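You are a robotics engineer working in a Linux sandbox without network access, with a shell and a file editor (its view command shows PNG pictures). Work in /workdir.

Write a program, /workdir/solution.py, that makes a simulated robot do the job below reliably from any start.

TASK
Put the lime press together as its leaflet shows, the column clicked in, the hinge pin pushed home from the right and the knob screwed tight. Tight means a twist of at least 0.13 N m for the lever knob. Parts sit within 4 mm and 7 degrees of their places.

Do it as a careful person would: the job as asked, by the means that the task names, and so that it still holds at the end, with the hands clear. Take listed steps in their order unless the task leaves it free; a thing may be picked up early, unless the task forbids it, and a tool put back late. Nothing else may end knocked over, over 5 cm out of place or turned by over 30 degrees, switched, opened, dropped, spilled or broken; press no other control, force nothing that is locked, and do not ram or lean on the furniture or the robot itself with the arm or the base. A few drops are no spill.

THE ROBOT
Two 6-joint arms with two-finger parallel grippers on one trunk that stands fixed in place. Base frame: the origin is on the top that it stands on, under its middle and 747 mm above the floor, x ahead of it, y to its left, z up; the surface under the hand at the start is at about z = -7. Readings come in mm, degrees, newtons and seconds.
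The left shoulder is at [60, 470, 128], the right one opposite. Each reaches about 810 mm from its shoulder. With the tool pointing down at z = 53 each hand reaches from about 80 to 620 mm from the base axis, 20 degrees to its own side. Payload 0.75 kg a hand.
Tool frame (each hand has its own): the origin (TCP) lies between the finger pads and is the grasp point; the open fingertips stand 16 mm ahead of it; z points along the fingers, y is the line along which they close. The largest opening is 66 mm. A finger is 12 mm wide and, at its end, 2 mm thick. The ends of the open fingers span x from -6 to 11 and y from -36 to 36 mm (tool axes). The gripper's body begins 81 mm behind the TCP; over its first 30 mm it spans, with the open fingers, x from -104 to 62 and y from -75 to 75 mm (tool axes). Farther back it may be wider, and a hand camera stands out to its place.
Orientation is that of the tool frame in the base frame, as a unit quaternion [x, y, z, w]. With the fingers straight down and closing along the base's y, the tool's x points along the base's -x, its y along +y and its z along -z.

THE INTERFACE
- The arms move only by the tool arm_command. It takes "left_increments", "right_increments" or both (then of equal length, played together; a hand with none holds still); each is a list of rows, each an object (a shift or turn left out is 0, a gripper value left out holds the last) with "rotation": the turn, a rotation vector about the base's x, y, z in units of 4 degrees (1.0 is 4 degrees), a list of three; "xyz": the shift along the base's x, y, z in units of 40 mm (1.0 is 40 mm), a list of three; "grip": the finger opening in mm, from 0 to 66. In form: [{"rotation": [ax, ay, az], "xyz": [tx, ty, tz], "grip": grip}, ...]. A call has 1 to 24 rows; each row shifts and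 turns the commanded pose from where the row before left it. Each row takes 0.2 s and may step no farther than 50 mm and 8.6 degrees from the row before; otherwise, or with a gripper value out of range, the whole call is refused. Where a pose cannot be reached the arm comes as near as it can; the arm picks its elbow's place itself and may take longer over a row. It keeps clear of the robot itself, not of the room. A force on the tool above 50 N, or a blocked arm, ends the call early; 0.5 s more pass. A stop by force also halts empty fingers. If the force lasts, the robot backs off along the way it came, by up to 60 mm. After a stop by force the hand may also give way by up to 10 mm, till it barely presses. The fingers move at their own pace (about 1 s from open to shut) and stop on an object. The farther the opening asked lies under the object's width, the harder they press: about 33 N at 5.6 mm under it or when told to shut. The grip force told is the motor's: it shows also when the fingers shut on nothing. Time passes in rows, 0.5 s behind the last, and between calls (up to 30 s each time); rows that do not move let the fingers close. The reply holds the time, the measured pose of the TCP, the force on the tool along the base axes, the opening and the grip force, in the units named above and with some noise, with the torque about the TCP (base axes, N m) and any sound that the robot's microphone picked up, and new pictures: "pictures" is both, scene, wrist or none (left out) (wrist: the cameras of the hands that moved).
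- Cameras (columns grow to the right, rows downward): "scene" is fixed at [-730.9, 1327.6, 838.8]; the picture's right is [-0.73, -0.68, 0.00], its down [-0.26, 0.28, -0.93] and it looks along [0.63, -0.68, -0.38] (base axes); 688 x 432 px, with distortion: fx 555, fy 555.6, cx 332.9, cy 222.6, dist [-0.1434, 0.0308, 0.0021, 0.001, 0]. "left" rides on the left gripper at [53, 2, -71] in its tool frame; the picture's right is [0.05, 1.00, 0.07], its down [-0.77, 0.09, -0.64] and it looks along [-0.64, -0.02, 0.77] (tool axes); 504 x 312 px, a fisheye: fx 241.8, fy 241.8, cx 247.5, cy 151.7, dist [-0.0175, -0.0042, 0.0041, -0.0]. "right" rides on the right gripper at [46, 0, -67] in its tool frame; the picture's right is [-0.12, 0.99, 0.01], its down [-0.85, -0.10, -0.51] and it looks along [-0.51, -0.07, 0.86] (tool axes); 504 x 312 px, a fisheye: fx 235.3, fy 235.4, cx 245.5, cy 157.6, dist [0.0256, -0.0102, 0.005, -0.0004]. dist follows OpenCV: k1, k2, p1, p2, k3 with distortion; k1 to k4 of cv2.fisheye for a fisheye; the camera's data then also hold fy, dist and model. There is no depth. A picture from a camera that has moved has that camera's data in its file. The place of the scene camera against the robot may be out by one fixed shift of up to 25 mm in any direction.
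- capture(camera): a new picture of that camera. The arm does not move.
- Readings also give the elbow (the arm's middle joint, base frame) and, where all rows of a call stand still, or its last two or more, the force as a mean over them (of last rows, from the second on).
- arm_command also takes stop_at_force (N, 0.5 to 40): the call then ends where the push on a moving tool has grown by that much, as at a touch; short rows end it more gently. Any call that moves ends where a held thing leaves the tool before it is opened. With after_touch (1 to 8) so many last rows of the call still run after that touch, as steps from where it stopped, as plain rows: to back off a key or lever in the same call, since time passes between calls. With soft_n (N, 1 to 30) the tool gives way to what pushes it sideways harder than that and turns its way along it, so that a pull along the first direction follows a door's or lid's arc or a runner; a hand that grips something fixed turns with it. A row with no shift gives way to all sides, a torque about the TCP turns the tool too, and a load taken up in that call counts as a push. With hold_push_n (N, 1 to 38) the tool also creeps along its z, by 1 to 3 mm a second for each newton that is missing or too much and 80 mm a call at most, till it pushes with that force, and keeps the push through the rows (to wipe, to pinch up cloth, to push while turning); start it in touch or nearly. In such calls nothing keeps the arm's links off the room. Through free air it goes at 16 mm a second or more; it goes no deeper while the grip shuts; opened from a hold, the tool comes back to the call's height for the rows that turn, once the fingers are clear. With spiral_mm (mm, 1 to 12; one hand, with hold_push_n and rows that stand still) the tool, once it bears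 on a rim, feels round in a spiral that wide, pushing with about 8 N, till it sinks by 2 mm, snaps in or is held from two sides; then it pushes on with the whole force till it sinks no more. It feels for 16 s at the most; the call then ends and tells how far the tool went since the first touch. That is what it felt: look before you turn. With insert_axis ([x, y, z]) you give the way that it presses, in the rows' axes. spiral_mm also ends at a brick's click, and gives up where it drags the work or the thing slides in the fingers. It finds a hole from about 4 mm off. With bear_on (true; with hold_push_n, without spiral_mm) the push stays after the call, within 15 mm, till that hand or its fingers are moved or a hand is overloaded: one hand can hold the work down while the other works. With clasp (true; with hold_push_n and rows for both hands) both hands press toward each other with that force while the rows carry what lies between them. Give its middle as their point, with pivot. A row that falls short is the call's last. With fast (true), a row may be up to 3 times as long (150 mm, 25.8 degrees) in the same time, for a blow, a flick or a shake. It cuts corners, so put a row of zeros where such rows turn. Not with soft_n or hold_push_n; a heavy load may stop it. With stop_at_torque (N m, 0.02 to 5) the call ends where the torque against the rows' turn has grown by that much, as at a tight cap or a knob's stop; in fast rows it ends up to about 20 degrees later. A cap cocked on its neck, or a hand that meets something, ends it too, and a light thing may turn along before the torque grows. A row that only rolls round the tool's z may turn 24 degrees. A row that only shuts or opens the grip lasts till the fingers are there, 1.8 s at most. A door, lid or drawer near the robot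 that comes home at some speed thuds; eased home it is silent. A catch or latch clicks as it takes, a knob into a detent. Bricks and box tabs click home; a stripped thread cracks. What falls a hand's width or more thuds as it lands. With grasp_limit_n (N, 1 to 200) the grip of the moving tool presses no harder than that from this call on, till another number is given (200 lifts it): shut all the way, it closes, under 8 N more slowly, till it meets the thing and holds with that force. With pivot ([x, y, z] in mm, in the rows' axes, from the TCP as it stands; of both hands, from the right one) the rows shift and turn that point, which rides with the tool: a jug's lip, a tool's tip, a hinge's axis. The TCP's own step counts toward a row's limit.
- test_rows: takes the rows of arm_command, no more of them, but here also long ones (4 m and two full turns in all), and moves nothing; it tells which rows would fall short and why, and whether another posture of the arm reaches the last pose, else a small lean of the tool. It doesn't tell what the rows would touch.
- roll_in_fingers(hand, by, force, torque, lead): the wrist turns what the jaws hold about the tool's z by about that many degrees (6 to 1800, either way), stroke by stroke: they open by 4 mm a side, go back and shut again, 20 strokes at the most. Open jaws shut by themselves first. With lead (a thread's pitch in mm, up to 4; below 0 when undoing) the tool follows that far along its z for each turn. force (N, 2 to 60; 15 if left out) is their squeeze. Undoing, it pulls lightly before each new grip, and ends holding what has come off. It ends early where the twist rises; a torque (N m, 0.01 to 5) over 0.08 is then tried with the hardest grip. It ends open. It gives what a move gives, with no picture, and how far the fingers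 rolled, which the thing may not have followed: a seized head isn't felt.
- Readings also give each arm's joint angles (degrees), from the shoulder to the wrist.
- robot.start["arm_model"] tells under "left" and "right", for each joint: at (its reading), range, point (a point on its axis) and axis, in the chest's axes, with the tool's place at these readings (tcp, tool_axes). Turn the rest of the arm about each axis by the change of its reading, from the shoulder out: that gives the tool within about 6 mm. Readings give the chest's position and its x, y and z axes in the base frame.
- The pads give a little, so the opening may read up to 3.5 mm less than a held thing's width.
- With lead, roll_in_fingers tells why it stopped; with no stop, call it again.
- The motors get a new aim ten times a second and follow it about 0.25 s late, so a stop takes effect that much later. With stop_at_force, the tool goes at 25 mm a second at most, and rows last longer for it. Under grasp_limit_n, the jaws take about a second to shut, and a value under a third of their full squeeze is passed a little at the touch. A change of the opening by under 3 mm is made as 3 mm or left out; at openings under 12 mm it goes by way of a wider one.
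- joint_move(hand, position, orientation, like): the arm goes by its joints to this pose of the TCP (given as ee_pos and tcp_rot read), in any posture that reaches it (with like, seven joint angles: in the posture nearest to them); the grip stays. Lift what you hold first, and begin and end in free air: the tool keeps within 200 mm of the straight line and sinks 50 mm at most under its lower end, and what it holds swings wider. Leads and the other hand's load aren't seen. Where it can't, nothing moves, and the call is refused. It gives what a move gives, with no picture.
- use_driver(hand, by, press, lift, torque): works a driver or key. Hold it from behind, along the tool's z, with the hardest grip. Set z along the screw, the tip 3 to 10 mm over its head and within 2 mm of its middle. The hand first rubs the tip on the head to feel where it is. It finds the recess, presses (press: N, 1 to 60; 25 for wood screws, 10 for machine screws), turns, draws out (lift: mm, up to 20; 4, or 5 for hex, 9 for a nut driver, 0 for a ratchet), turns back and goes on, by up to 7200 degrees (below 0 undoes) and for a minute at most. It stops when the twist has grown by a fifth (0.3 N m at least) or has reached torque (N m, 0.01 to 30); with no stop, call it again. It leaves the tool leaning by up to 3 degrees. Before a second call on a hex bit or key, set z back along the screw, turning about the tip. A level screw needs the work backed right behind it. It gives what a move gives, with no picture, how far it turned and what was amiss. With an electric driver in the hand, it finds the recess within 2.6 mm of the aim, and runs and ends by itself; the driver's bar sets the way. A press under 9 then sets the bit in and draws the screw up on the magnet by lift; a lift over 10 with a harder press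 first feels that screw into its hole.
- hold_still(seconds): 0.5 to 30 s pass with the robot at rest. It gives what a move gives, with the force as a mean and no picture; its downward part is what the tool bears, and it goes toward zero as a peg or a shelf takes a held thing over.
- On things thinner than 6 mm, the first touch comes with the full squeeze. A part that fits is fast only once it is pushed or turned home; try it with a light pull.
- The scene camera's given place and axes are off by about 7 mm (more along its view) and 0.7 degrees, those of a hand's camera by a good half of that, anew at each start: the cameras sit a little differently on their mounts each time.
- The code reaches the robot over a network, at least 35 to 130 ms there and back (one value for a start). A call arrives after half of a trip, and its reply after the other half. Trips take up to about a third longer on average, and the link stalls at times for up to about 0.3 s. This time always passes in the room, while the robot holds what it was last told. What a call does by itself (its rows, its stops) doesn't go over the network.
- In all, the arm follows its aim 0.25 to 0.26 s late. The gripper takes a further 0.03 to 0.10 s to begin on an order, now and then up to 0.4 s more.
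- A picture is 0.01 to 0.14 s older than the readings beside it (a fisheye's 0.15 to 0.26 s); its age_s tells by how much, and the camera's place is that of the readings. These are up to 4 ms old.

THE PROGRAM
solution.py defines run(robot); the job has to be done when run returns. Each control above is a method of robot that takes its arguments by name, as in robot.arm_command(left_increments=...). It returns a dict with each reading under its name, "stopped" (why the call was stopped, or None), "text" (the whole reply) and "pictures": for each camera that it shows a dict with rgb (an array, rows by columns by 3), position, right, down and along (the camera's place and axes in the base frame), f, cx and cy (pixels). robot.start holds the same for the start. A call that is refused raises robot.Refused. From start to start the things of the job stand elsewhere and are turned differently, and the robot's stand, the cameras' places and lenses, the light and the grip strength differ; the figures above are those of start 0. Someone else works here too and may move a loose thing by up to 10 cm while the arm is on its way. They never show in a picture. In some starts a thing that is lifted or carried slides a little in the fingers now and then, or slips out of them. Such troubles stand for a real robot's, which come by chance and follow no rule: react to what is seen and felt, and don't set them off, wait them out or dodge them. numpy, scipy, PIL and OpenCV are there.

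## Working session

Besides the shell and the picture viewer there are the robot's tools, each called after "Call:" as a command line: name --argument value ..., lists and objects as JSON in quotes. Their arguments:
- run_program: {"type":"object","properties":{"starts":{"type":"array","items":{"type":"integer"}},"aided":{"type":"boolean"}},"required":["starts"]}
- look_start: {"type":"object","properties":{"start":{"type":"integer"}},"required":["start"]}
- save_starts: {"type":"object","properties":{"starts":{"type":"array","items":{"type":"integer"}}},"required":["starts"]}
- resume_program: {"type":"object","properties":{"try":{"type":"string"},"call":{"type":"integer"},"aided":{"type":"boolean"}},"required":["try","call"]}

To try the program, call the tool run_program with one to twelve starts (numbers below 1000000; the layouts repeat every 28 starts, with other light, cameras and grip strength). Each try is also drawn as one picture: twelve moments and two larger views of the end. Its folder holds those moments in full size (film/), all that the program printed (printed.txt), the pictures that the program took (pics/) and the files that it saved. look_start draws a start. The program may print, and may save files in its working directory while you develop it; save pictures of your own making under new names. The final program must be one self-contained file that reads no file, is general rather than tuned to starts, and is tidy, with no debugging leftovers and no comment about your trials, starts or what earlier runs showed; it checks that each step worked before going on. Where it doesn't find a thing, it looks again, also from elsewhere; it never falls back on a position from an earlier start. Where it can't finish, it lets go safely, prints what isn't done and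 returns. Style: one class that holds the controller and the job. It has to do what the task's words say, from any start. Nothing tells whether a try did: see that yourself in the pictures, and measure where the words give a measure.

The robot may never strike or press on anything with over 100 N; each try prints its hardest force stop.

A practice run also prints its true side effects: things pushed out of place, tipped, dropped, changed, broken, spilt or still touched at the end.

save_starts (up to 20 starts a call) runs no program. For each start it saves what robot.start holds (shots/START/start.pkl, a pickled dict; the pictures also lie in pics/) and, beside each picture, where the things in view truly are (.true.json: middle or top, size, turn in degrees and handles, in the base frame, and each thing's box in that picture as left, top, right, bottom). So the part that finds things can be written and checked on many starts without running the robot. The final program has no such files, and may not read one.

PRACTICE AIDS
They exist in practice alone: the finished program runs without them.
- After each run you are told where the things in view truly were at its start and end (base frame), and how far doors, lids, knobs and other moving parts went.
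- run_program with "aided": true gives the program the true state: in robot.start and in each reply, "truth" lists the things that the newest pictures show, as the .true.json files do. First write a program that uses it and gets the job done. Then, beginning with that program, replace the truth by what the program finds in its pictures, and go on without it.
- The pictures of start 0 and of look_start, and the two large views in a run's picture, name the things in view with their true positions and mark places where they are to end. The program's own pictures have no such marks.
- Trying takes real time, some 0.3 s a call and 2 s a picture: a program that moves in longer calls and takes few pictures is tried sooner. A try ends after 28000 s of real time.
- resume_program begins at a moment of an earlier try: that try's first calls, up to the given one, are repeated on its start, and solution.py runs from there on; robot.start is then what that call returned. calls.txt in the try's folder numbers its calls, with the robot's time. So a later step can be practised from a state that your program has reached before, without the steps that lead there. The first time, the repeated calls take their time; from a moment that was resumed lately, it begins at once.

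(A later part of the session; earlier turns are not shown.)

View /tmp/a.png

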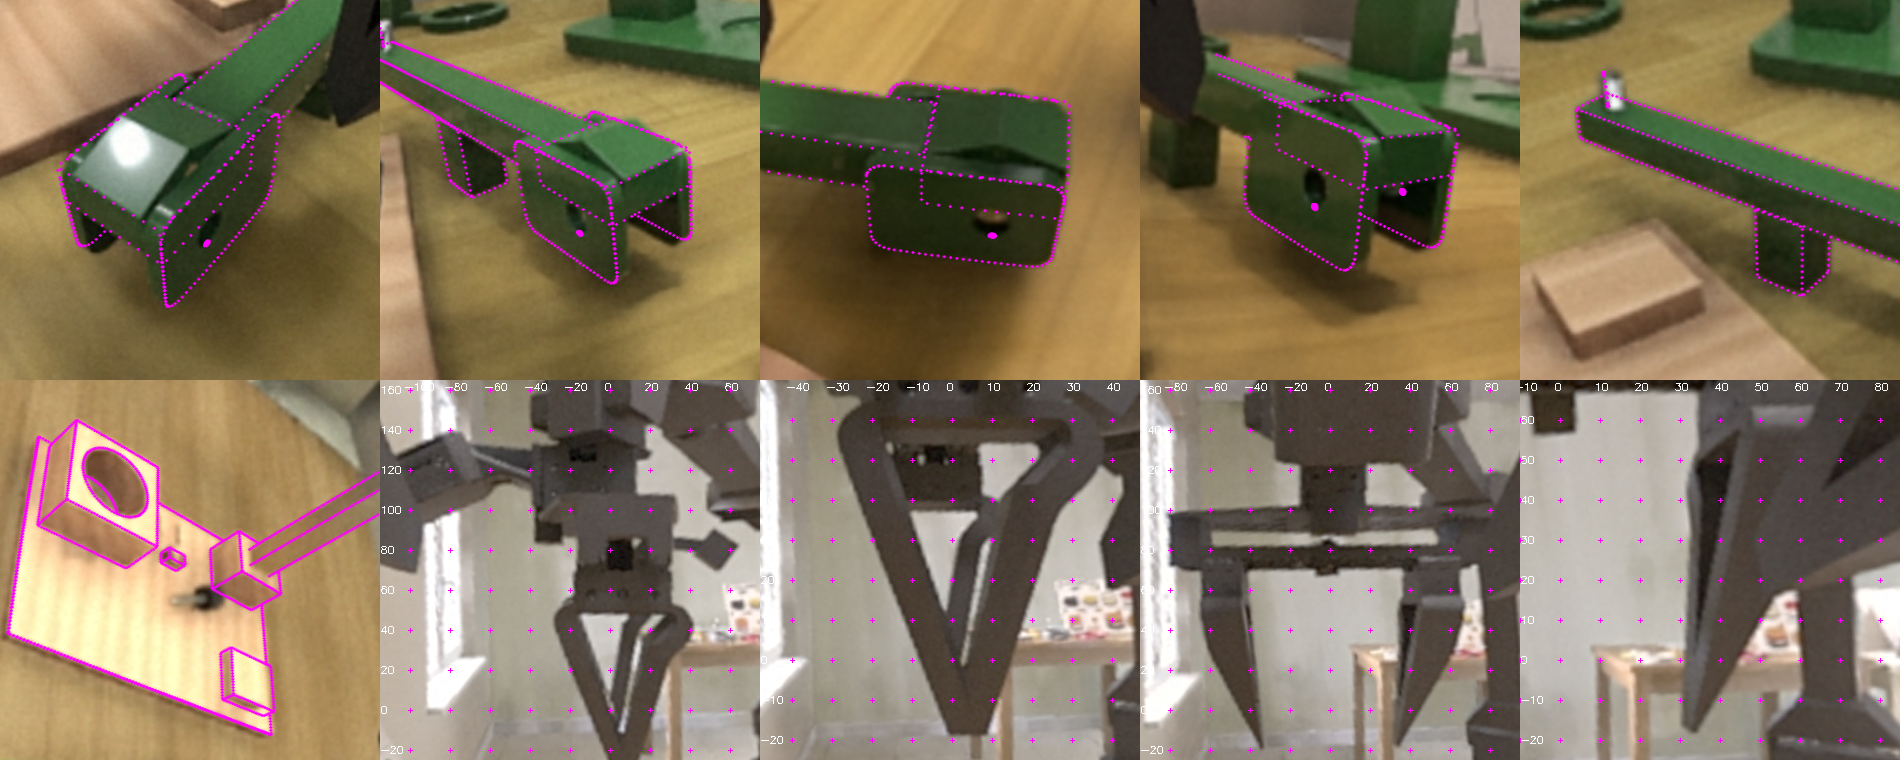

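```bash
cd /workdir && ls -la . src dev runs
```

```text
.:
total 40
drwxr-xr-x  8 agent agent 4096 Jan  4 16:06 .
drwxr-xr-x 22 root  root  4096 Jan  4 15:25 ..
drwxr-xr-x  3 agent agent 4096 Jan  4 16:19 dev
drwxr-xr-x  2 agent agent 4096 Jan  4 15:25 pics
drwxr-xr-x  7 agent agent 4096 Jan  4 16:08 runs
drwxr-xr-x 34 agent agent 4096 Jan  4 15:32 shots
-rw-r--r--  1 agent agent 1899 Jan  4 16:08 solution.py
drwxr-xr-x  2 agent agent 4096 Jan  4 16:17 src
drwxr-xr-x  3 agent agent 4096 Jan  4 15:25 start0

dev:
total 107712
drwxr-xr-x 3 agent agent      4096 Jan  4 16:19 .
drwxr-xr-x 8 agent agent      4096 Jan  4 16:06 ..
drwxr-xr-x 2 agent agent      4096 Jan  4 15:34 __pycache__
-rw-r--r-- 1 agent agent    108088 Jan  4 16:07 cal11.pkl
-rw-r--r-- 1 agent agent      1177 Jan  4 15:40 cam.py
-rw-r--r-- 1 agent agent      2263 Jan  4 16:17 dims.py
-rw-r--r-- 1 agent agent       980 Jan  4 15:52 hyst.py
-rw-r--r-- 1 agent agent       413 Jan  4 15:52 hyst2.py
-rw-r--r-- 1 agent agent      1726 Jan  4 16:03 kfit.py
-rw-r--r-- 1 agent agent      2560 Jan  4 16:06 kfit2.py
-rw-r--r-- 1 agent agent      5116 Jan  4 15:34 kin.py
-rw-r--r-- 1 agent agent       712 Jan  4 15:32 lay.py
-rw-r--r-- 1 agent agent      3095 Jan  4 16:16 lib.py
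-rw-r--r-- 1 agent agent       675 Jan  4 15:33 mont.py
-rw-r--r-- 1 agent agent      3778 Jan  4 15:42 sfm.py
-rw-r--r-- 1 agent agent      3452 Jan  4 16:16 t1.py
-rw-r--r-- 1 agent agent      1205 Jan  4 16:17 t2.py
-rw-r--r-- 1 agent agent      2230 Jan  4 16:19 t3.py
-rw-r--r-- 1 agent agent 110106104 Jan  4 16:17 v26.pkl

runs:
total 28
drwxr-xr-x 7 agent agent 4096 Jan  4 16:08 .
drwxr-xr-x 8 agent agent 4096 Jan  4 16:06 ..
drwxr-xr-x 3 agent agent 4096 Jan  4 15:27 002_start1
drwxr-xr-x 4 agent agent 4096 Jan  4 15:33 004_start0
drwxr-xr-x 4 agent agent 4096 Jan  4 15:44 005_start11
drwxr-xr-x 4 agent agent 4096 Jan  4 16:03 006_start11
drwxr-xr-x 4 agent agent 4096 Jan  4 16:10 007_start26

src:
total 40
drwxr-xr-x 2 agent agent 4096 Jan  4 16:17 .
drwxr-xr-x 8 agent agent 4096 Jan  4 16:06 ..
-rw-r--r-- 1 agent agent 6647 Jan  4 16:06 a_geometry.py
-rw-r--r-- 1 agent agent 7141 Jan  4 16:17 b_solids.py
-rw-r--r-- 1 agent agent 6445 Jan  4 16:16 d_fit.py
-rw-r--r-- 1 agent agent 6730 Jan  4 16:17 e_calibrate.py
```

```bash
cd /workdir && cat src/a_geometry.py src/b_solids.py
```

```text
"""Puts the lime press together with two arms and their hand cameras.

The arms first calibrate themselves from a survey of the table.  Parts are found and measured by
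fitting the edges of their shapes to the pictures, also while they are held.  Lengths are in mm and
angles in degrees; a pose is a 4 x 4 matrix.
"""
import itertools
from types import SimpleNamespace as Record

import cv2
import numpy as np
from scipy import ndimage
from scipy.spatial.transform import Rotation

# ---------------------------------------------------------------- poses


def shift(x=0.0, y=0.0, z=0.0):
    pose = np.eye(4)
    pose[:3, 3] = x, y, z
    return pose


def turn(axis, angle):
    i, j = {"x": (1, 2), "y": (2, 0), "z": (0, 1)}[axis]
    pose = np.eye(4)
    pose[i, i] = pose[j, j] = np.cos(np.radians(angle))
    pose[j, i] = np.sin(np.radians(angle))
    pose[i, j] = -pose[j, i]
    return pose


def pose_of(position, axes):
    pose = shift(*position)
    pose[:3, :3] = axes
    return pose


def from_six(six):
    """The pose with this shift and this rotation vector."""
    return pose_of(six[:3], cv2.Rodrigues(np.radians(six[3:]))[0])


def to_six(pose):
    return np.r_[pose[:3, 3], Rotation.from_matrix(pose[:3, :3]).as_rotvec(degrees=True)]


def inverse(pose):
    return pose_of(-pose[:3, 3] @ pose[:3, :3], pose[:3, :3].T)


def apply(pose, points):
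    return np.asarray(points) @ pose[:3, :3].T + pose[:3, 3]


def step_between(a, b):
    """Shift and rotation vector, along the world's axes, that lead from pose a to pose b."""
    return np.r_[b[:3, 3] - a[:3, 3], to_six(b @ inverse(a))[3:]]


def stepped(pose, six):
    return pose_of(pose[:3, 3] + six[:3], from_six(six)[:3, :3] @ pose[:3, :3])


def norm(vectors):
    return np.sqrt(np.sum(np.square(vectors), axis=-1))


def unit(vectors):
    return vectors / (norm(vectors)[..., None] + 1e-12)


def dot(a, b):
    return np.sum(a * b, axis=-1)


def wrap(angle):
    return (angle + 180) % 360 - 180


def heading(vector):
    return np.degrees(np.arctan2(vector[1], vector[0]))


def angle_between(a, b):
    return np.degrees(np.arccos(np.clip(dot(unit(a), unit(b)), -1, 1)))


# ---------------------------------------------------------------- arms

HANDS = ("left", "right")
OTHER = {"left": "right", "right": "left"}
SHOULDER = {"left": np.array([60.0, 470, 128]), "right": np.array([60.0, -470, 128])}
JOINT_SIGN = {"left": np.array([-1, 1, 1, -1, 1, -1]), "right": np.ones(6)}
JOINT_LOW = np.array([-175.0, -104, 2, -175, -105, -175])
JOINT_HIGH = np.array([175.0, 70, 178, 175, 126, 175])
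UPPER_ARM = np.array([59.6, 0, 300])
FOREARM = 300.0
HAND_LENGTH = 199.7
UP = np.array([0.0, 0, 1])
DOWN = turn("y", 180)


def link_poses(hand, q):
    """The frames behind each of the six joints; the last is the tool's."""
    waist = shift(*SHOULDER[hand]) @ turn("z", q[0])
    upper = waist @ turn("y", q[1])
    elbow = upper @ shift(*UPPER_ARM) @ turn("y", q[2])
    forearm = elbow @ shift(z=FOREARM) @ turn("z", q[3])
    wrist = forearm @ turn("y", q[4])
    return waist, upper, elbow, forearm, wrist, wrist @ turn("z", q[5]) @ shift(z=HAND_LENGTH)


def forward(hand, q):
    return link_poses(hand, q)[-1]


def jacobian(hand, q):
    """Shift and turn of the tool for one degree of each joint."""
    links = link_poses(hand, q)
    axes = np.array([link[:3, k] for link, k in zip(links, (2, 1, 1, 2, 1, 2))])
    levers = np.array([links[-1][:3, 3] - link[:3, 3] for link in links])
    return np.vstack([np.radians(np.cross(axes, levers).T), axes.T])


def joints_for(hand, tool, margin=0.0):
    """Joint angles with the elbow up and the wrist bent down, or None out of reach."""
    wrist = tool[:3, 3] - tool[:3, 2] * HAND_LENGTH - SHOULDER[hand]
    reach, upper = norm(wrist), norm(UPPER_ARM)
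    if not 100 < reach < upper + FOREARM - 1 - margin:
        return None
    crank = np.degrees(np.arctan2(UPPER_ARM[0], UPPER_ARM[2]))
    lift = np.arccos((upper ** 2 + reach ** 2 - FOREARM ** 2) / (2 * upper * reach))
    bend = np.arccos((upper ** 2 + FOREARM ** 2 - reach ** 2) / (2 * upper * FOREARM))
    q = [heading(wrist), np.degrees(np.arctan2(norm(wrist[:2]), wrist[2]) - lift) - crank,
         180 - np.degrees(bend) + crank]
    rest = (turn("z", q[0]) @ turn("y", q[1] + q[2])).T @ tool
    q = np.array(q + [heading(rest[:2, 2]), np.degrees(np.arccos(np.clip(rest[2, 2], -1, 1))),
                      heading((-rest[2, 0], rest[2, 1]))])
    return q if (q > JOINT_LOW + margin).all() and (q < JOINT_HIGH - margin).all() else None


def read_tool(reply, hand):
    return pose_of(reply[hand + "_ee_pos"], Rotation.from_quat(reply[hand + "_tcp_rot"]).as_matrix())


def read_joints(reply, hand):
    """The joint readings, made finer with the help of the tool's reading."""
    q = np.delete(reply[hand + "_joint angles"], 2) * JOINT_SIGN[hand]
    weight = np.repeat([10.0, 20.0], 3)
    miss = step_between(forward(hand, q), read_tool(reply, hand))
    system = np.vstack([jacobian(hand, q) * weight[:, None], 25 * np.eye(6)])
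    return q + np.linalg.lstsq(system, np.r_[miss * weight, np.zeros(6)], rcond=None)[0]


# ---------------------------------------------------------------- fisheye cameras


def distortion(lens, angle):
    square, k = angle * angle, lens.dist
    return 1 + square * (k[0] + square * (k[1] + square * (k[2] + square * k[3])))


def pixels(lens, points):
    """Where points, given in the camera's frame, show in the picture."""
    radius = norm(points[..., :2]) + 1e-9
    angle = np.minimum(np.arctan2(radius, points[..., 2]), 1.5)
    return points[..., :2] * (angle * distortion(lens, angle) / radius)[..., None] * lens.focal + lens.centre


def rays(lens, spots):
    flat = (np.asarray(spots, float) - lens.centre) / lens.focal
    angle = radius = norm(flat) + 1e-9
    for _ in range(6):
        angle = radius / distortion(lens, angle)
    return np.concatenate([flat * (np.sin(angle) / radius)[..., None], np.cos(angle)[..., None]], axis=-1)


def project(view, points):
    return pixels(view.lens, apply(inverse(view.pose), points))


def sample(image, spots, how=cv2.INTER_LINEAR):
    spots = spots.astype(np.float32)
    return cv2.remap(image, spots[..., 0], spots[..., 1], how, borderMode=cv2.BORDER_REPLICATE)


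def lens_of(picture):
    return Record(focal=np.array([picture["f"], picture["fy"]]), centre=np.array([picture["cx"], picture["cy"]]),
                  dist=np.array(picture["dist"]))


def camera_pose(picture):
    axes = np.array([picture["right"], picture["down"], picture["along"]]).T
    return pose_of(picture["position"], Rotation.from_matrix(axes).as_matrix())


# ---------------------------------------------------------------- solids and their edges

# How a face differs from its surroundings in red, green, blue and greenness.
PLAIN, GREEN, DARK, BRIGHT = (0, 0, 0, 0), (0, 0, 0, 1), (-0.58, -0.58, -0.58, 0), (0.1, 0.45, 0.8, 0.35)
# Points along a solid's edges, with the normals and tones of the faces on their two sides.
MARK = np.dtype([("point", float, 3), ("along", float, 3), ("normals", float, (2, 3)), ("tones", float, (2, 4)),
                 ("length", float), ("bevel", float), ("trust", float)])


def loft(rings, bevel=0.0, trust=1.0, tone=PLAIN):
    """A solid through anticlockwise rings of points that go up on its outside.

    Bevel and trust may be given for each ring, the tone for each band between two rings.
    """
    a = np.array(rings, float)
    b = np.roll(a, -1, axis=1)
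    normal = unit(np.cross(b[1:] - a[:-1], a[1:] - b[:-1]))
    faces = np.concatenate([np.stack(corners, axis=2).reshape(-1, 3, 3)
                            for corners in ((a[:-1], b[:-1], b[1:]), (a[:-1], b[1:], a[1:]))])
    faces = faces[norm(np.cross(faces[:, 1] - faces[:, 0], faces[:, 2] - faces[:, 0])) > 1e-6]
    tone = np.broadcast_to(tone, (len(a) - 1, 4))
    bevel, trust = np.broadcast_to(bevel, len(a)), np.broadcast_to(trust, len(a))
    closed, marks = np.allclose(a[0], a[-1]), []
    for i, j in np.ndindex(normal.shape[:2]):
        edges = [(a[i + 1, j], (normal[i, j - 1], normal[i, j]), tone[[i, i]], max(trust[i:i + 2]))]
        if i or closed:
            edges.append((b[i, j], (normal[i, j], normal[i - 1, j]), tone[[i, i - 1]], trust[i]))
        for end, normals, tones, worth in edges:
            span = end - a[i, j]
            length = norm(span)
            if worth and length > 1e-6 and normals[0] @ normals[1] < 0.9999:
                count = int(np.ceil(length / 2.2))
                marks += [(a[i, j] + span * (k + 0.5) / count, span / length, normals, tones, length / count,
                           bevel[i], worth) for k in range(count)]
    return Record(faces=faces, marks=np.array(marks, MARK))


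def outline(x0, x1, y0, y1, z, radius=(0, 0, 0, 0)):
    """A rectangle with these corner radii."""
    points = []
    for k, (x, y, r) in enumerate(zip((x1, x0, x0, x1), (y1, y1, y0, y0), radius)):
        cx, cy = x - r * (1 if k in (0, 3) else -1), y - r * (1 if k < 2 else -1)
        for angle in np.radians(90 * k + np.linspace(0, 90, 7 if r else 1)):
            points.append((cx + r * np.cos(angle), cy + r * np.sin(angle), z))
    return np.array(points)


def capped(rings, **style):
    return loft([0 * rings[0] + rings[0].mean(axis=0), *rings, 0 * rings[0] + rings[-1].mean(axis=0)], **style)


def block(x0, x1, y0, y1, z0, z1, **style):
    return capped([outline(x0, x1, y0, y1, z) for z in (z0, z1)], **style)


def sleeve(outer, inner, z0, z1):
    """A green rectangular tube, given by its outer and inner half sizes."""
    rings = [outline(-x, x, -y, y, z) for (x, y), z in
             ((outer, z0), (outer, z1), (inner, z1), (inner, z0), (outer, z0))]
    return loft(rings, bevel=(1.2, 1.2, 0, 0, 1.2), trust=(1, 1, 1.5, 0, 1), tone=(GREEN, GREEN, DARK, GREEN))


def pierced(rim, z1, hole, floor=None, bevel=0.0, tone=PLAIN, hole_trust=1.0):
    """A plate from the outline rim up to z1 with a round hole (x, y, radius), which may have a floor."""
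    middle, ahead = np.array(hole[:2]), np.roll(rim, -1, axis=0)
    steps = np.maximum(1, np.round(angle_between(rim[:, :2] - middle, ahead[:, :2] - middle) / 10))
    z0 = rim[0, 2]
    rim = np.concatenate([np.linspace(a[:2], b[:2], int(n), endpoint=False) for a, b, n in zip(rim, ahead, steps)])
    bore = middle + hole[2] * unit(rim - middle)
    rings = [(rim, z0, bevel, 1), (rim, z1, bevel, 1), (bore, z1, 0, hole_trust)]
    if floor is None:
        rings += [(bore, z0, 0, hole_trust), rings[0]]
    else:
        rings = [(0 * bore + middle, z0, 0, 0), *rings, (bore, floor, 0, 0), (0 * bore + middle, floor, 0, 0)]
    return loft([np.c_[flat, np.full(len(flat), z)] for flat, z, _, _ in rings], [ring[2] for ring in rings],
                [ring[3] for ring in rings], tone)


def lathe(profile, sides=32, **style):
    """A solid of revolution through (radius, z) pairs."""
    angle = np.linspace(0, 2 * np.pi, sides, endpoint=False)
    return loft([np.c_[r * np.cos(angle), r * np.sin(angle), np.full(sides, z)] for r, z in profile], **style)


def moved(pose, solid):
    marks = solid.marks.copy()
    marks["point"] = apply(pose, marks["point"])
    for field in ("along", "normals"):
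        marks[field] = marks[field] @ pose[:3, :3].T
    return Record(faces=apply(pose, solid.faces), marks=marks)


def shape_of(solids, scale=1.0):
    marks = np.concatenate([solid.marks for solid in solids])
    marks["point"] *= scale
    faces = np.concatenate([solid.faces for solid in solids]) * scale
    low, high = faces.min(axis=(0, 1)), faces.max(axis=(0, 1))
    return Record(faces=faces, marks=marks, low=low, high=high, middle=(low + high) / 2,
                  radius=norm(high - low) / 2)


def hidden(faces, eye, points):
    """Which points lie behind the faces, seen from the eye."""
    a, b, c = (faces - eye).transpose(1, 0, 2)
    volume = dot(np.cross(a, b), c)
    front = volume < -1e-6
    a, b, c, sight = a[front], b[front], c[front], (points - eye).astype(np.float32)
    u, v, w = (sight @ (np.cross(p, q) / volume[front, None]).T.astype(np.float32)
               for p, q in ((b, c), (c, a), (a, b)))
    return ((u >= 0) & (v >= 0) & (w >= 0) & (u + v + w > 1.002)).any(axis=1)


def contours(shape, eye):
    """The outlines and creases that show from the eye: points, normals, weights and the tones inside them."""
    marks = shape.marks
    facing = dot(marks["normals"], (eye - marks["point"])[:, None]) > 0
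    fold = dot(marks["normals"][:, 0], marks["normals"][:, 1])
    keep = np.flatnonzero((facing[:, 0] != facing[:, 1]) | ((fold < 0.75) & facing[:, 0]))
    lifted = marks["point"][keep] + 0.25 * unit(marks["normals"][keep].sum(axis=1))
    keep = keep[~hidden(shape.faces, eye, lifted)]
    marks, facing, fold = marks[keep], facing[keep], fold[keep, None]
    sight, out = unit(eye - marks["point"]), unit(marks["normals"].sum(axis=1))
    rim = facing[:, :1] != facing[:, 1:]
    across = np.cross(marks["along"], sight)
    normal = unit(np.where(fold < 0.75, across, out - sight * dot(out, sight)[:, None]))
    normal *= np.where(rim & (dot(normal, out)[:, None] < 0), -1, 1)
    rounding = np.where(rim, normal, out) - out / np.sqrt(np.maximum(0.5 + fold / 2, 0.1))
    weight = marks["length"] * np.abs(dot(across, normal)) * marks["trust"] * np.where(rim[:, 0], 1.0, 0.5)
    front = np.where(facing[:, :1], marks["tones"][:, 0], marks["tones"][:, 1])
    back = marks["tones"].sum(axis=1) - front
    tone = np.where((back == DARK).all(axis=1)[:, None], -back, np.where(rim, front, front - back))
    tone = np.where((front == DARK).all(axis=1)[:, None], np.where(rim, front, front - back), tone)
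    return marks["point"] + marks["bevel"][:, None] * rounding, normal, weight, unit(tone), keep
```

```bash
cd /workdir && cat src/d_fit.py src/e_calibrate.py
```

```text
# ---------------------------------------------------------------- fitting shapes to pictures


def channels(rgb):
    """The smoothed picture with its greenness as a fourth channel."""
    image = cv2.GaussianBlur(rgb.astype(np.float32), (0, 0), 0.7)
    return np.dstack([image, 150 * (image[..., 1] - image[..., 0]) / (image[..., 1] + image[..., 0] + 30)])


def body_of(shape, pose, spread=None, about=None, hand=None):
    """A shape at a pose.  With a spread (three shifts and turns in the frame about) a fit may move it."""
    about = shift(*apply(pose, shape.middle)) if about is None else about
    return Record(shape=shape, pose=pose, spread=spread, about=about, hand=hand, support=0.0, seen=0.0)


def visible_edges(view, body, bodies):
    """The body's edge points that show in a view, with their pixels and normals there."""
    eye = view.pose[:3, 3]
    local, normal, weight, tone, keep = contours(body.shape, apply(inverse(body.pose), eye))
    world = apply(body.pose, local)
    spots = project(view, world)
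    shown = sample(view.clear, spots[None], cv2.INTER_NEAREST)[0] > 0 if len(spots) else np.zeros(0, bool)
    for other in bodies:
        if other is not body:
            middle = apply(other.pose, other.shape.middle) - eye
            near = np.flatnonzero(shown & (norm(np.cross(unit(world - eye), middle)) < other.shape.radius))
            if len(near):
                back = inverse(other.pose)
                lifted = world[near] + 1.5 * unit(eye - world[near])
                shown[near] = ~hidden(other.shape.faces, apply(back, eye), apply(back, lifted))
    across = project(view, apply(body.pose, local + 0.1 * normal)) - spots
    weight = np.minimum(weight * view.lens.focal[0] / norm(world - eye) / 4, 1.5)
    return Record(view=view, body=body, local=local[shown], spots=spots[shown], across=unit(across[shown]),
                  weight=weight[shown], tone=tone[shown], keep=keep[shown])


def find_steps(edges, reach):
    """Adds the steps in colour that cross each edge point's normal: their offsets and how plain they are."""
    offsets = np.arange(-reach - 1, reach + 1.1, 0.5)
    across, aside = edges.across[:, None], (edges.across @ [[0, 1], [-1, 0]])[:, None]
    line = edges.spots[:, None] + offsets[:, None] * across
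    rows = [sample(edges.view.image, line + k * aside, cv2.INTER_CUBIC) for k in (-1.5, 0, 1.5)]
    mean = sum(rows) / 3
    step = mean[:, :-2] - mean[:, 2:]
    slope = norm(step)
    suits = 0.4 + 0.6 * np.clip(2 * dot(unit(step[:, 1:-1]), edges.tone[:, None]), -0.5, 1)
    suits[~edges.tone.any(axis=1)] = 1
    skew = norm(rows[2] - rows[0])[:, 2:-2] / 3
    before, peak, after = slope[:, :-2], slope[:, 1:-1], slope[:, 2:]
    plain = (peak > before) * (peak >= after) * peak ** 2 / (peak ** 2 + edges.view.grain ** 2)
    plain *= (peak ** 2 / (peak ** 2 + 2 * skew ** 2 + 1e-6)) ** 2
    plain *= suits ** 2 * peak / (ndimage.maximum_filter1d(suits * peak, 13, axis=1) + 1e-6)
    place = offsets[2:-2] + 0.25 * np.clip((after - before) / (2 * peak - before - after + 1e-6), -1, 1)
    best = np.argsort(-plain, axis=1)[:, :6]
    edges.place, edges.plain = (np.take_along_axis(x, best, axis=1) for x in (place, plain))


def pull_of(edges, blur):
    """World points, their pixel gradients, how far the picture's steps pull them, and how surely."""
    world = apply(edges.body.pose, edges.local)
    spots = project(edges.view, world[None] + 0.1 * np.eye(4, 3)[:, None])
    slope = dot(spots[:3] - spots[3], edges.across).T / 0.1
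    miss = edges.place - dot(spots[3] - edges.spots, edges.across)[:, None]
    share = edges.plain * np.exp(-0.5 * (miss / blur) ** 2)
    total = share.sum(axis=1)
    return world, slope, dot(share ** 2, miss) / (dot(share, share) + 1e-12), total / (total + 0.15)


def twist_rows(world, slope, frame):
    axes = frame[:3, :3]
    return np.c_[slope @ axes, np.radians(np.cross(world - frame[:3, 3], slope) @ axes)]


def gather_edges(views, bodies, blockers, reach):
    found = [visible_edges(view, body, [*bodies, *blockers]) for view in views for body in bodies]
    found = [edges for edges in found if len(edges.spots) > 3]
    for edges in found:
        find_steps(edges, reach)
    return found


def fit(views, bodies, blockers=(), blurs=(4, 2, 1), wobble=(0.4, 0.08)):
    """Moves the bodies that have a spread onto the edges in the views, and rates how well all are borne out.

    Each view may be off by the wobble (mm, degrees), except against what its own hand holds.
    """
    views = [Record(**{**vars(view), "about": view.pose, "spread": np.repeat(wobble, 3)}) for view in views]
    free = [body for body in bodies if body.spread is not None] + views
    starts = [item.pose for item in free]
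    slot = {id(item): slice(6 * k, 6 * k + 6) for k, item in enumerate(free)}
    prior = np.concatenate([item.spread for item in free]) ** -2.0
    state, found, normal = np.zeros(len(prior)), [], np.diag(prior)
    for blur in blurs:
        found = gather_edges(views, bodies, blockers, 2 + 2.5 * blur)
        for softness in blur * np.array([1, 1, 0.85, 0.7, 0.6]):
            normal, drive = np.diag(prior), -prior * state
            for edges in found:
                world, slope, miss, sure = pull_of(edges, softness)
                rows = np.zeros((len(world), len(state)))
                if edges.body.spread is not None:
                    rows[:, slot[id(edges.body)]] = twist_rows(world, slope, edges.body.about)
                if edges.body.hand != edges.view.hand:
                    rows[:, slot[id(edges.view)]] = -twist_rows(world, slope, edges.view.about)
                weighted = rows.T * (edges.weight * sure / (0.7 + 0.3 * softness) ** 2)
                normal, drive = normal + weighted @ rows, drive + weighted @ miss
            state += np.linalg.solve(normal, drive)
            for item, start in zip(free, starts):
                item.pose = item.about @ from_six(state[slot[id(item)]]) @ inverse(item.about) @ start
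    doubt = np.sqrt(np.diag(np.linalg.inv(normal)))
    for body in bodies:
        own = [edges for edges in found if edges.body is body]
        body.seen = sum(edges.weight.sum() for edges in own)
        body.support = sum(edges.weight @ pull_of(edges, 0.6)[3] for edges in own) / (body.seen + 3)
        if body.spread is not None:
            body.change, body.doubt = state[slot[id(body)]], doubt[slot[id(body)]]
    return views


# ---------------------------------------------------------------- calibration

# For each arm: the offsets of its six joints, then the shift and turn of its camera on the mount.
ERROR_SPREAD = np.array([1.2, 1.2, 1.2, 2.5, 2.5, 2.5, 4.5, 4.5, 4.5, 0.4, 0.4, 0.4])
ERROR_SLOT = {"left": slice(0, 12), "right": slice(12, 24)}


def place_view(view, errors):
    """Sets the poses of a view's tool and camera from its readings."""
    own = errors[ERROR_SLOT[view.hand]]
    view.tool = forward(view.hand, view.joints + own[:6])
    view.pose = view.tool @ stepped(view.mount, own[6:])


def error_effects(view, errors, size):
    """How the errors shift and turn the camera in the world, and against its own tool."""
    own = errors[ERROR_SLOT[view.hand]]
    joints = jacobian(view.hand, view.joints + own[:6])
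    joints[:3] += np.radians(np.cross(joints[3:].T, view.pose[:3, 3] - view.tool[:3, 3]).T)
    mount = np.kron(np.eye(2), view.tool[:3, :3])
    effects = np.zeros((2, 6, size))
    effects[0, :, ERROR_SLOT[view.hand]] = np.c_[joints, mount]
    effects[1, :, ERROR_SLOT[view.hand]] = np.c_[0 * joints, mount]
    return effects


def features_of(view):
    grey = cv2.cvtColor(view.rgb, cv2.COLOR_RGB2GRAY)
    finder = cv2.SIFT_create(1500, contrastThreshold=0.008, edgeThreshold=12, enable_precise_upscale=True)
    found, marks = finder.detectAndCompute(grey, cv2.erode(view.clear, np.ones((7, 7))))
    if len(found) < 10:
        return None
    return rays(view.lens, [spot.pt for spot in found]), np.sqrt(marks / marks.sum(axis=1, keepdims=True))


def link_views(views):
    """Pairs of views with the rays, in their cameras' frames, to the spots that both show."""
    features, links = [features_of(view) for view in views], []
    for (a, one), (b, two) in itertools.combinations(zip(views, features), 2):
        if one is None or two is None:
            continue
        gap = 2 - 2 * one[1] @ two[1].T
        best, runners = gap.argmin(axis=1), np.partition(gap, 1, axis=1)
        mutual = gap.argmin(axis=0)[best] == np.arange(len(best))
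        good = np.flatnonzero((runners[:, 0] < 0.66 * runners[:, 1]) & mutual)
        link = Record(a=a, b=b, one=one[0][good], two=two[0][best[good]])
        likely = np.abs(link_misses(link)[0]) < 50
        link.one, link.two = link.one[likely], link.two[likely]
        if len(link.one) >= 15:
            flat = [ray[:, :2] / ray[:, 2:] for ray in (link.one, link.two)]
            agree = cv2.findEssentialMat(*flat, np.eye(3), cv2.RANSAC, 0.999, 0.005)[1]
            if agree is not None and agree.sum() >= 14:
                link.one, link.two = link.one[agree[:, 0] > 0], link.two[agree[:, 0] > 0]
                links.append(link)
    return links


def link_misses(link):
    """By how many pixels the paired rays miss each other, and how that changes as each camera moves."""
    u, v = link.one @ link.a.pose[:3, :3].T, link.two @ link.b.pose[:3, :3].T
    base = link.b.pose[:3, 3] - link.a.pose[:3, 3]
    size = link.a.lens.focal[0] / (np.hypot(norm(np.cross(base, u)), norm(np.cross(base, v))) + 1e-6)
    miss = np.cross(u, v) @ base * size
    growth = 2 * base - u * (u @ base)[:, None] - v * (v @ base)[:, None]
    slide = np.cross(u, v) * size[:, None] - growth * (miss * (size / link.a.lens.focal[0]) ** 2)[:, None]
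    swing_a = np.radians(np.cross(u, np.cross(v, base))) * size[:, None]
    swing_b = np.radians(np.cross(v, np.cross(base, u))) * size[:, None]
    return miss, np.c_[-slide, swing_a], np.c_[slide, swing_b]


def link_points(link):
    """Where the paired rays meet, as far as they do so at a fair angle."""
    u, v = link.one @ link.a.pose[:3, :3].T, link.two @ link.b.pose[:3, :3].T
    base, normal = link.b.pose[:3, 3] - link.a.pose[:3, 3], np.cross(u, v)
    far = dot(np.cross(base, v), normal) / (dot(normal, normal) + 1e-12)
    good = (far > 50) & (norm(normal) > 0.15) & (np.abs(link_misses(link)[0]) < 0.8)
    return link.a.pose[:3, 3] + u[good] * far[good, None]


def calibrate(errors, views, links, own_sights, bodies=(), blurs=(1, 1)):
    """Fits the arms' errors to the linked views, the fingers in own_sights and the bodies on the table.

    Returns the errors, and by how much the table has to rise and the bodies to grow.
    """
    size = 26 + 3 * len(bodies)
    prior = np.r_[ERROR_SPREAD, ERROR_SPREAD, 10, 3, np.full(size - 26, 20)] ** -2.0
    state, starts = np.r_[errors, np.zeros(size - 24)], [body.pose for body in bodies]
    slot = {id(body): [26 + 3 * k, 27 + 3 * k, 24, 28 + 3 * k] for k, body in enumerate(bodies)}
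    everything = [*views, *own_sights]

    def update():
        for view in everything:
            place_view(view, state)
        for sight in own_sights:
            sight.fingers.pose = sight.tool
        for body, start in zip(bodies, starts):
            x, y, z, spin = state[slot[id(body)]]
            body.pose = stepped(start, np.array([x, y, z, 0, 0, spin]))

    update()
    for blur in blurs:
        found = gather_edges(views, bodies, (), 2 + 2.5 * blur)
        for sight in own_sights:
            found += gather_edges([sight], [sight.fingers], (), 2 + 2.5 * blur)
        unscaled = [edges.local for edges in found]
        for softness in blur * np.array([1, 0.9, 0.75, 0.6]):
            effects = {id(view): error_effects(view, state, size) for view in everything}
            terms = []
            for link in links:
                miss, by_a, by_b = link_misses(link)
                weight = (1 + (miss / softness) ** 2) ** -2 / softness ** 2 / (1 + len(miss) / 60)
                terms.append((by_a @ effects[id(link.a)][0] + by_b @ effects[id(link.b)][0], -miss, weight))
            for edges, local in zip(found, unscaled):
                own = edges.body.hand is not None
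                edges.local = local if own else local * (1 + state[25] / 100)
                world, slope, miss, sure = pull_of(edges, softness)
                rows = -twist_rows(world, slope, shift(*edges.view.pose[:3, 3])) @ effects[id(edges.view)][int(own)]
                if not own:
                    origin = edges.body.pose[:3, 3]
                    rows[:, slot[id(edges.body)]] = twist_rows(world, slope, shift(*origin))[:, [0, 1, 2, 5]]
                    rows[:, 25] = dot(world - origin, slope) / 100
                terms.append((rows, miss, edges.weight * sure / (0.7 + 0.7 * softness) ** 2))
            normal = np.diag(prior) + sum((rows.T * weight) @ rows for rows, _, weight in terms)
            state += np.linalg.solve(normal, sum(rows.T @ (weight * miss) for rows, miss, weight in terms)
                                     - prior * state)
            update()
    return state[:24], state[24], 1 + state[25] / 100
```

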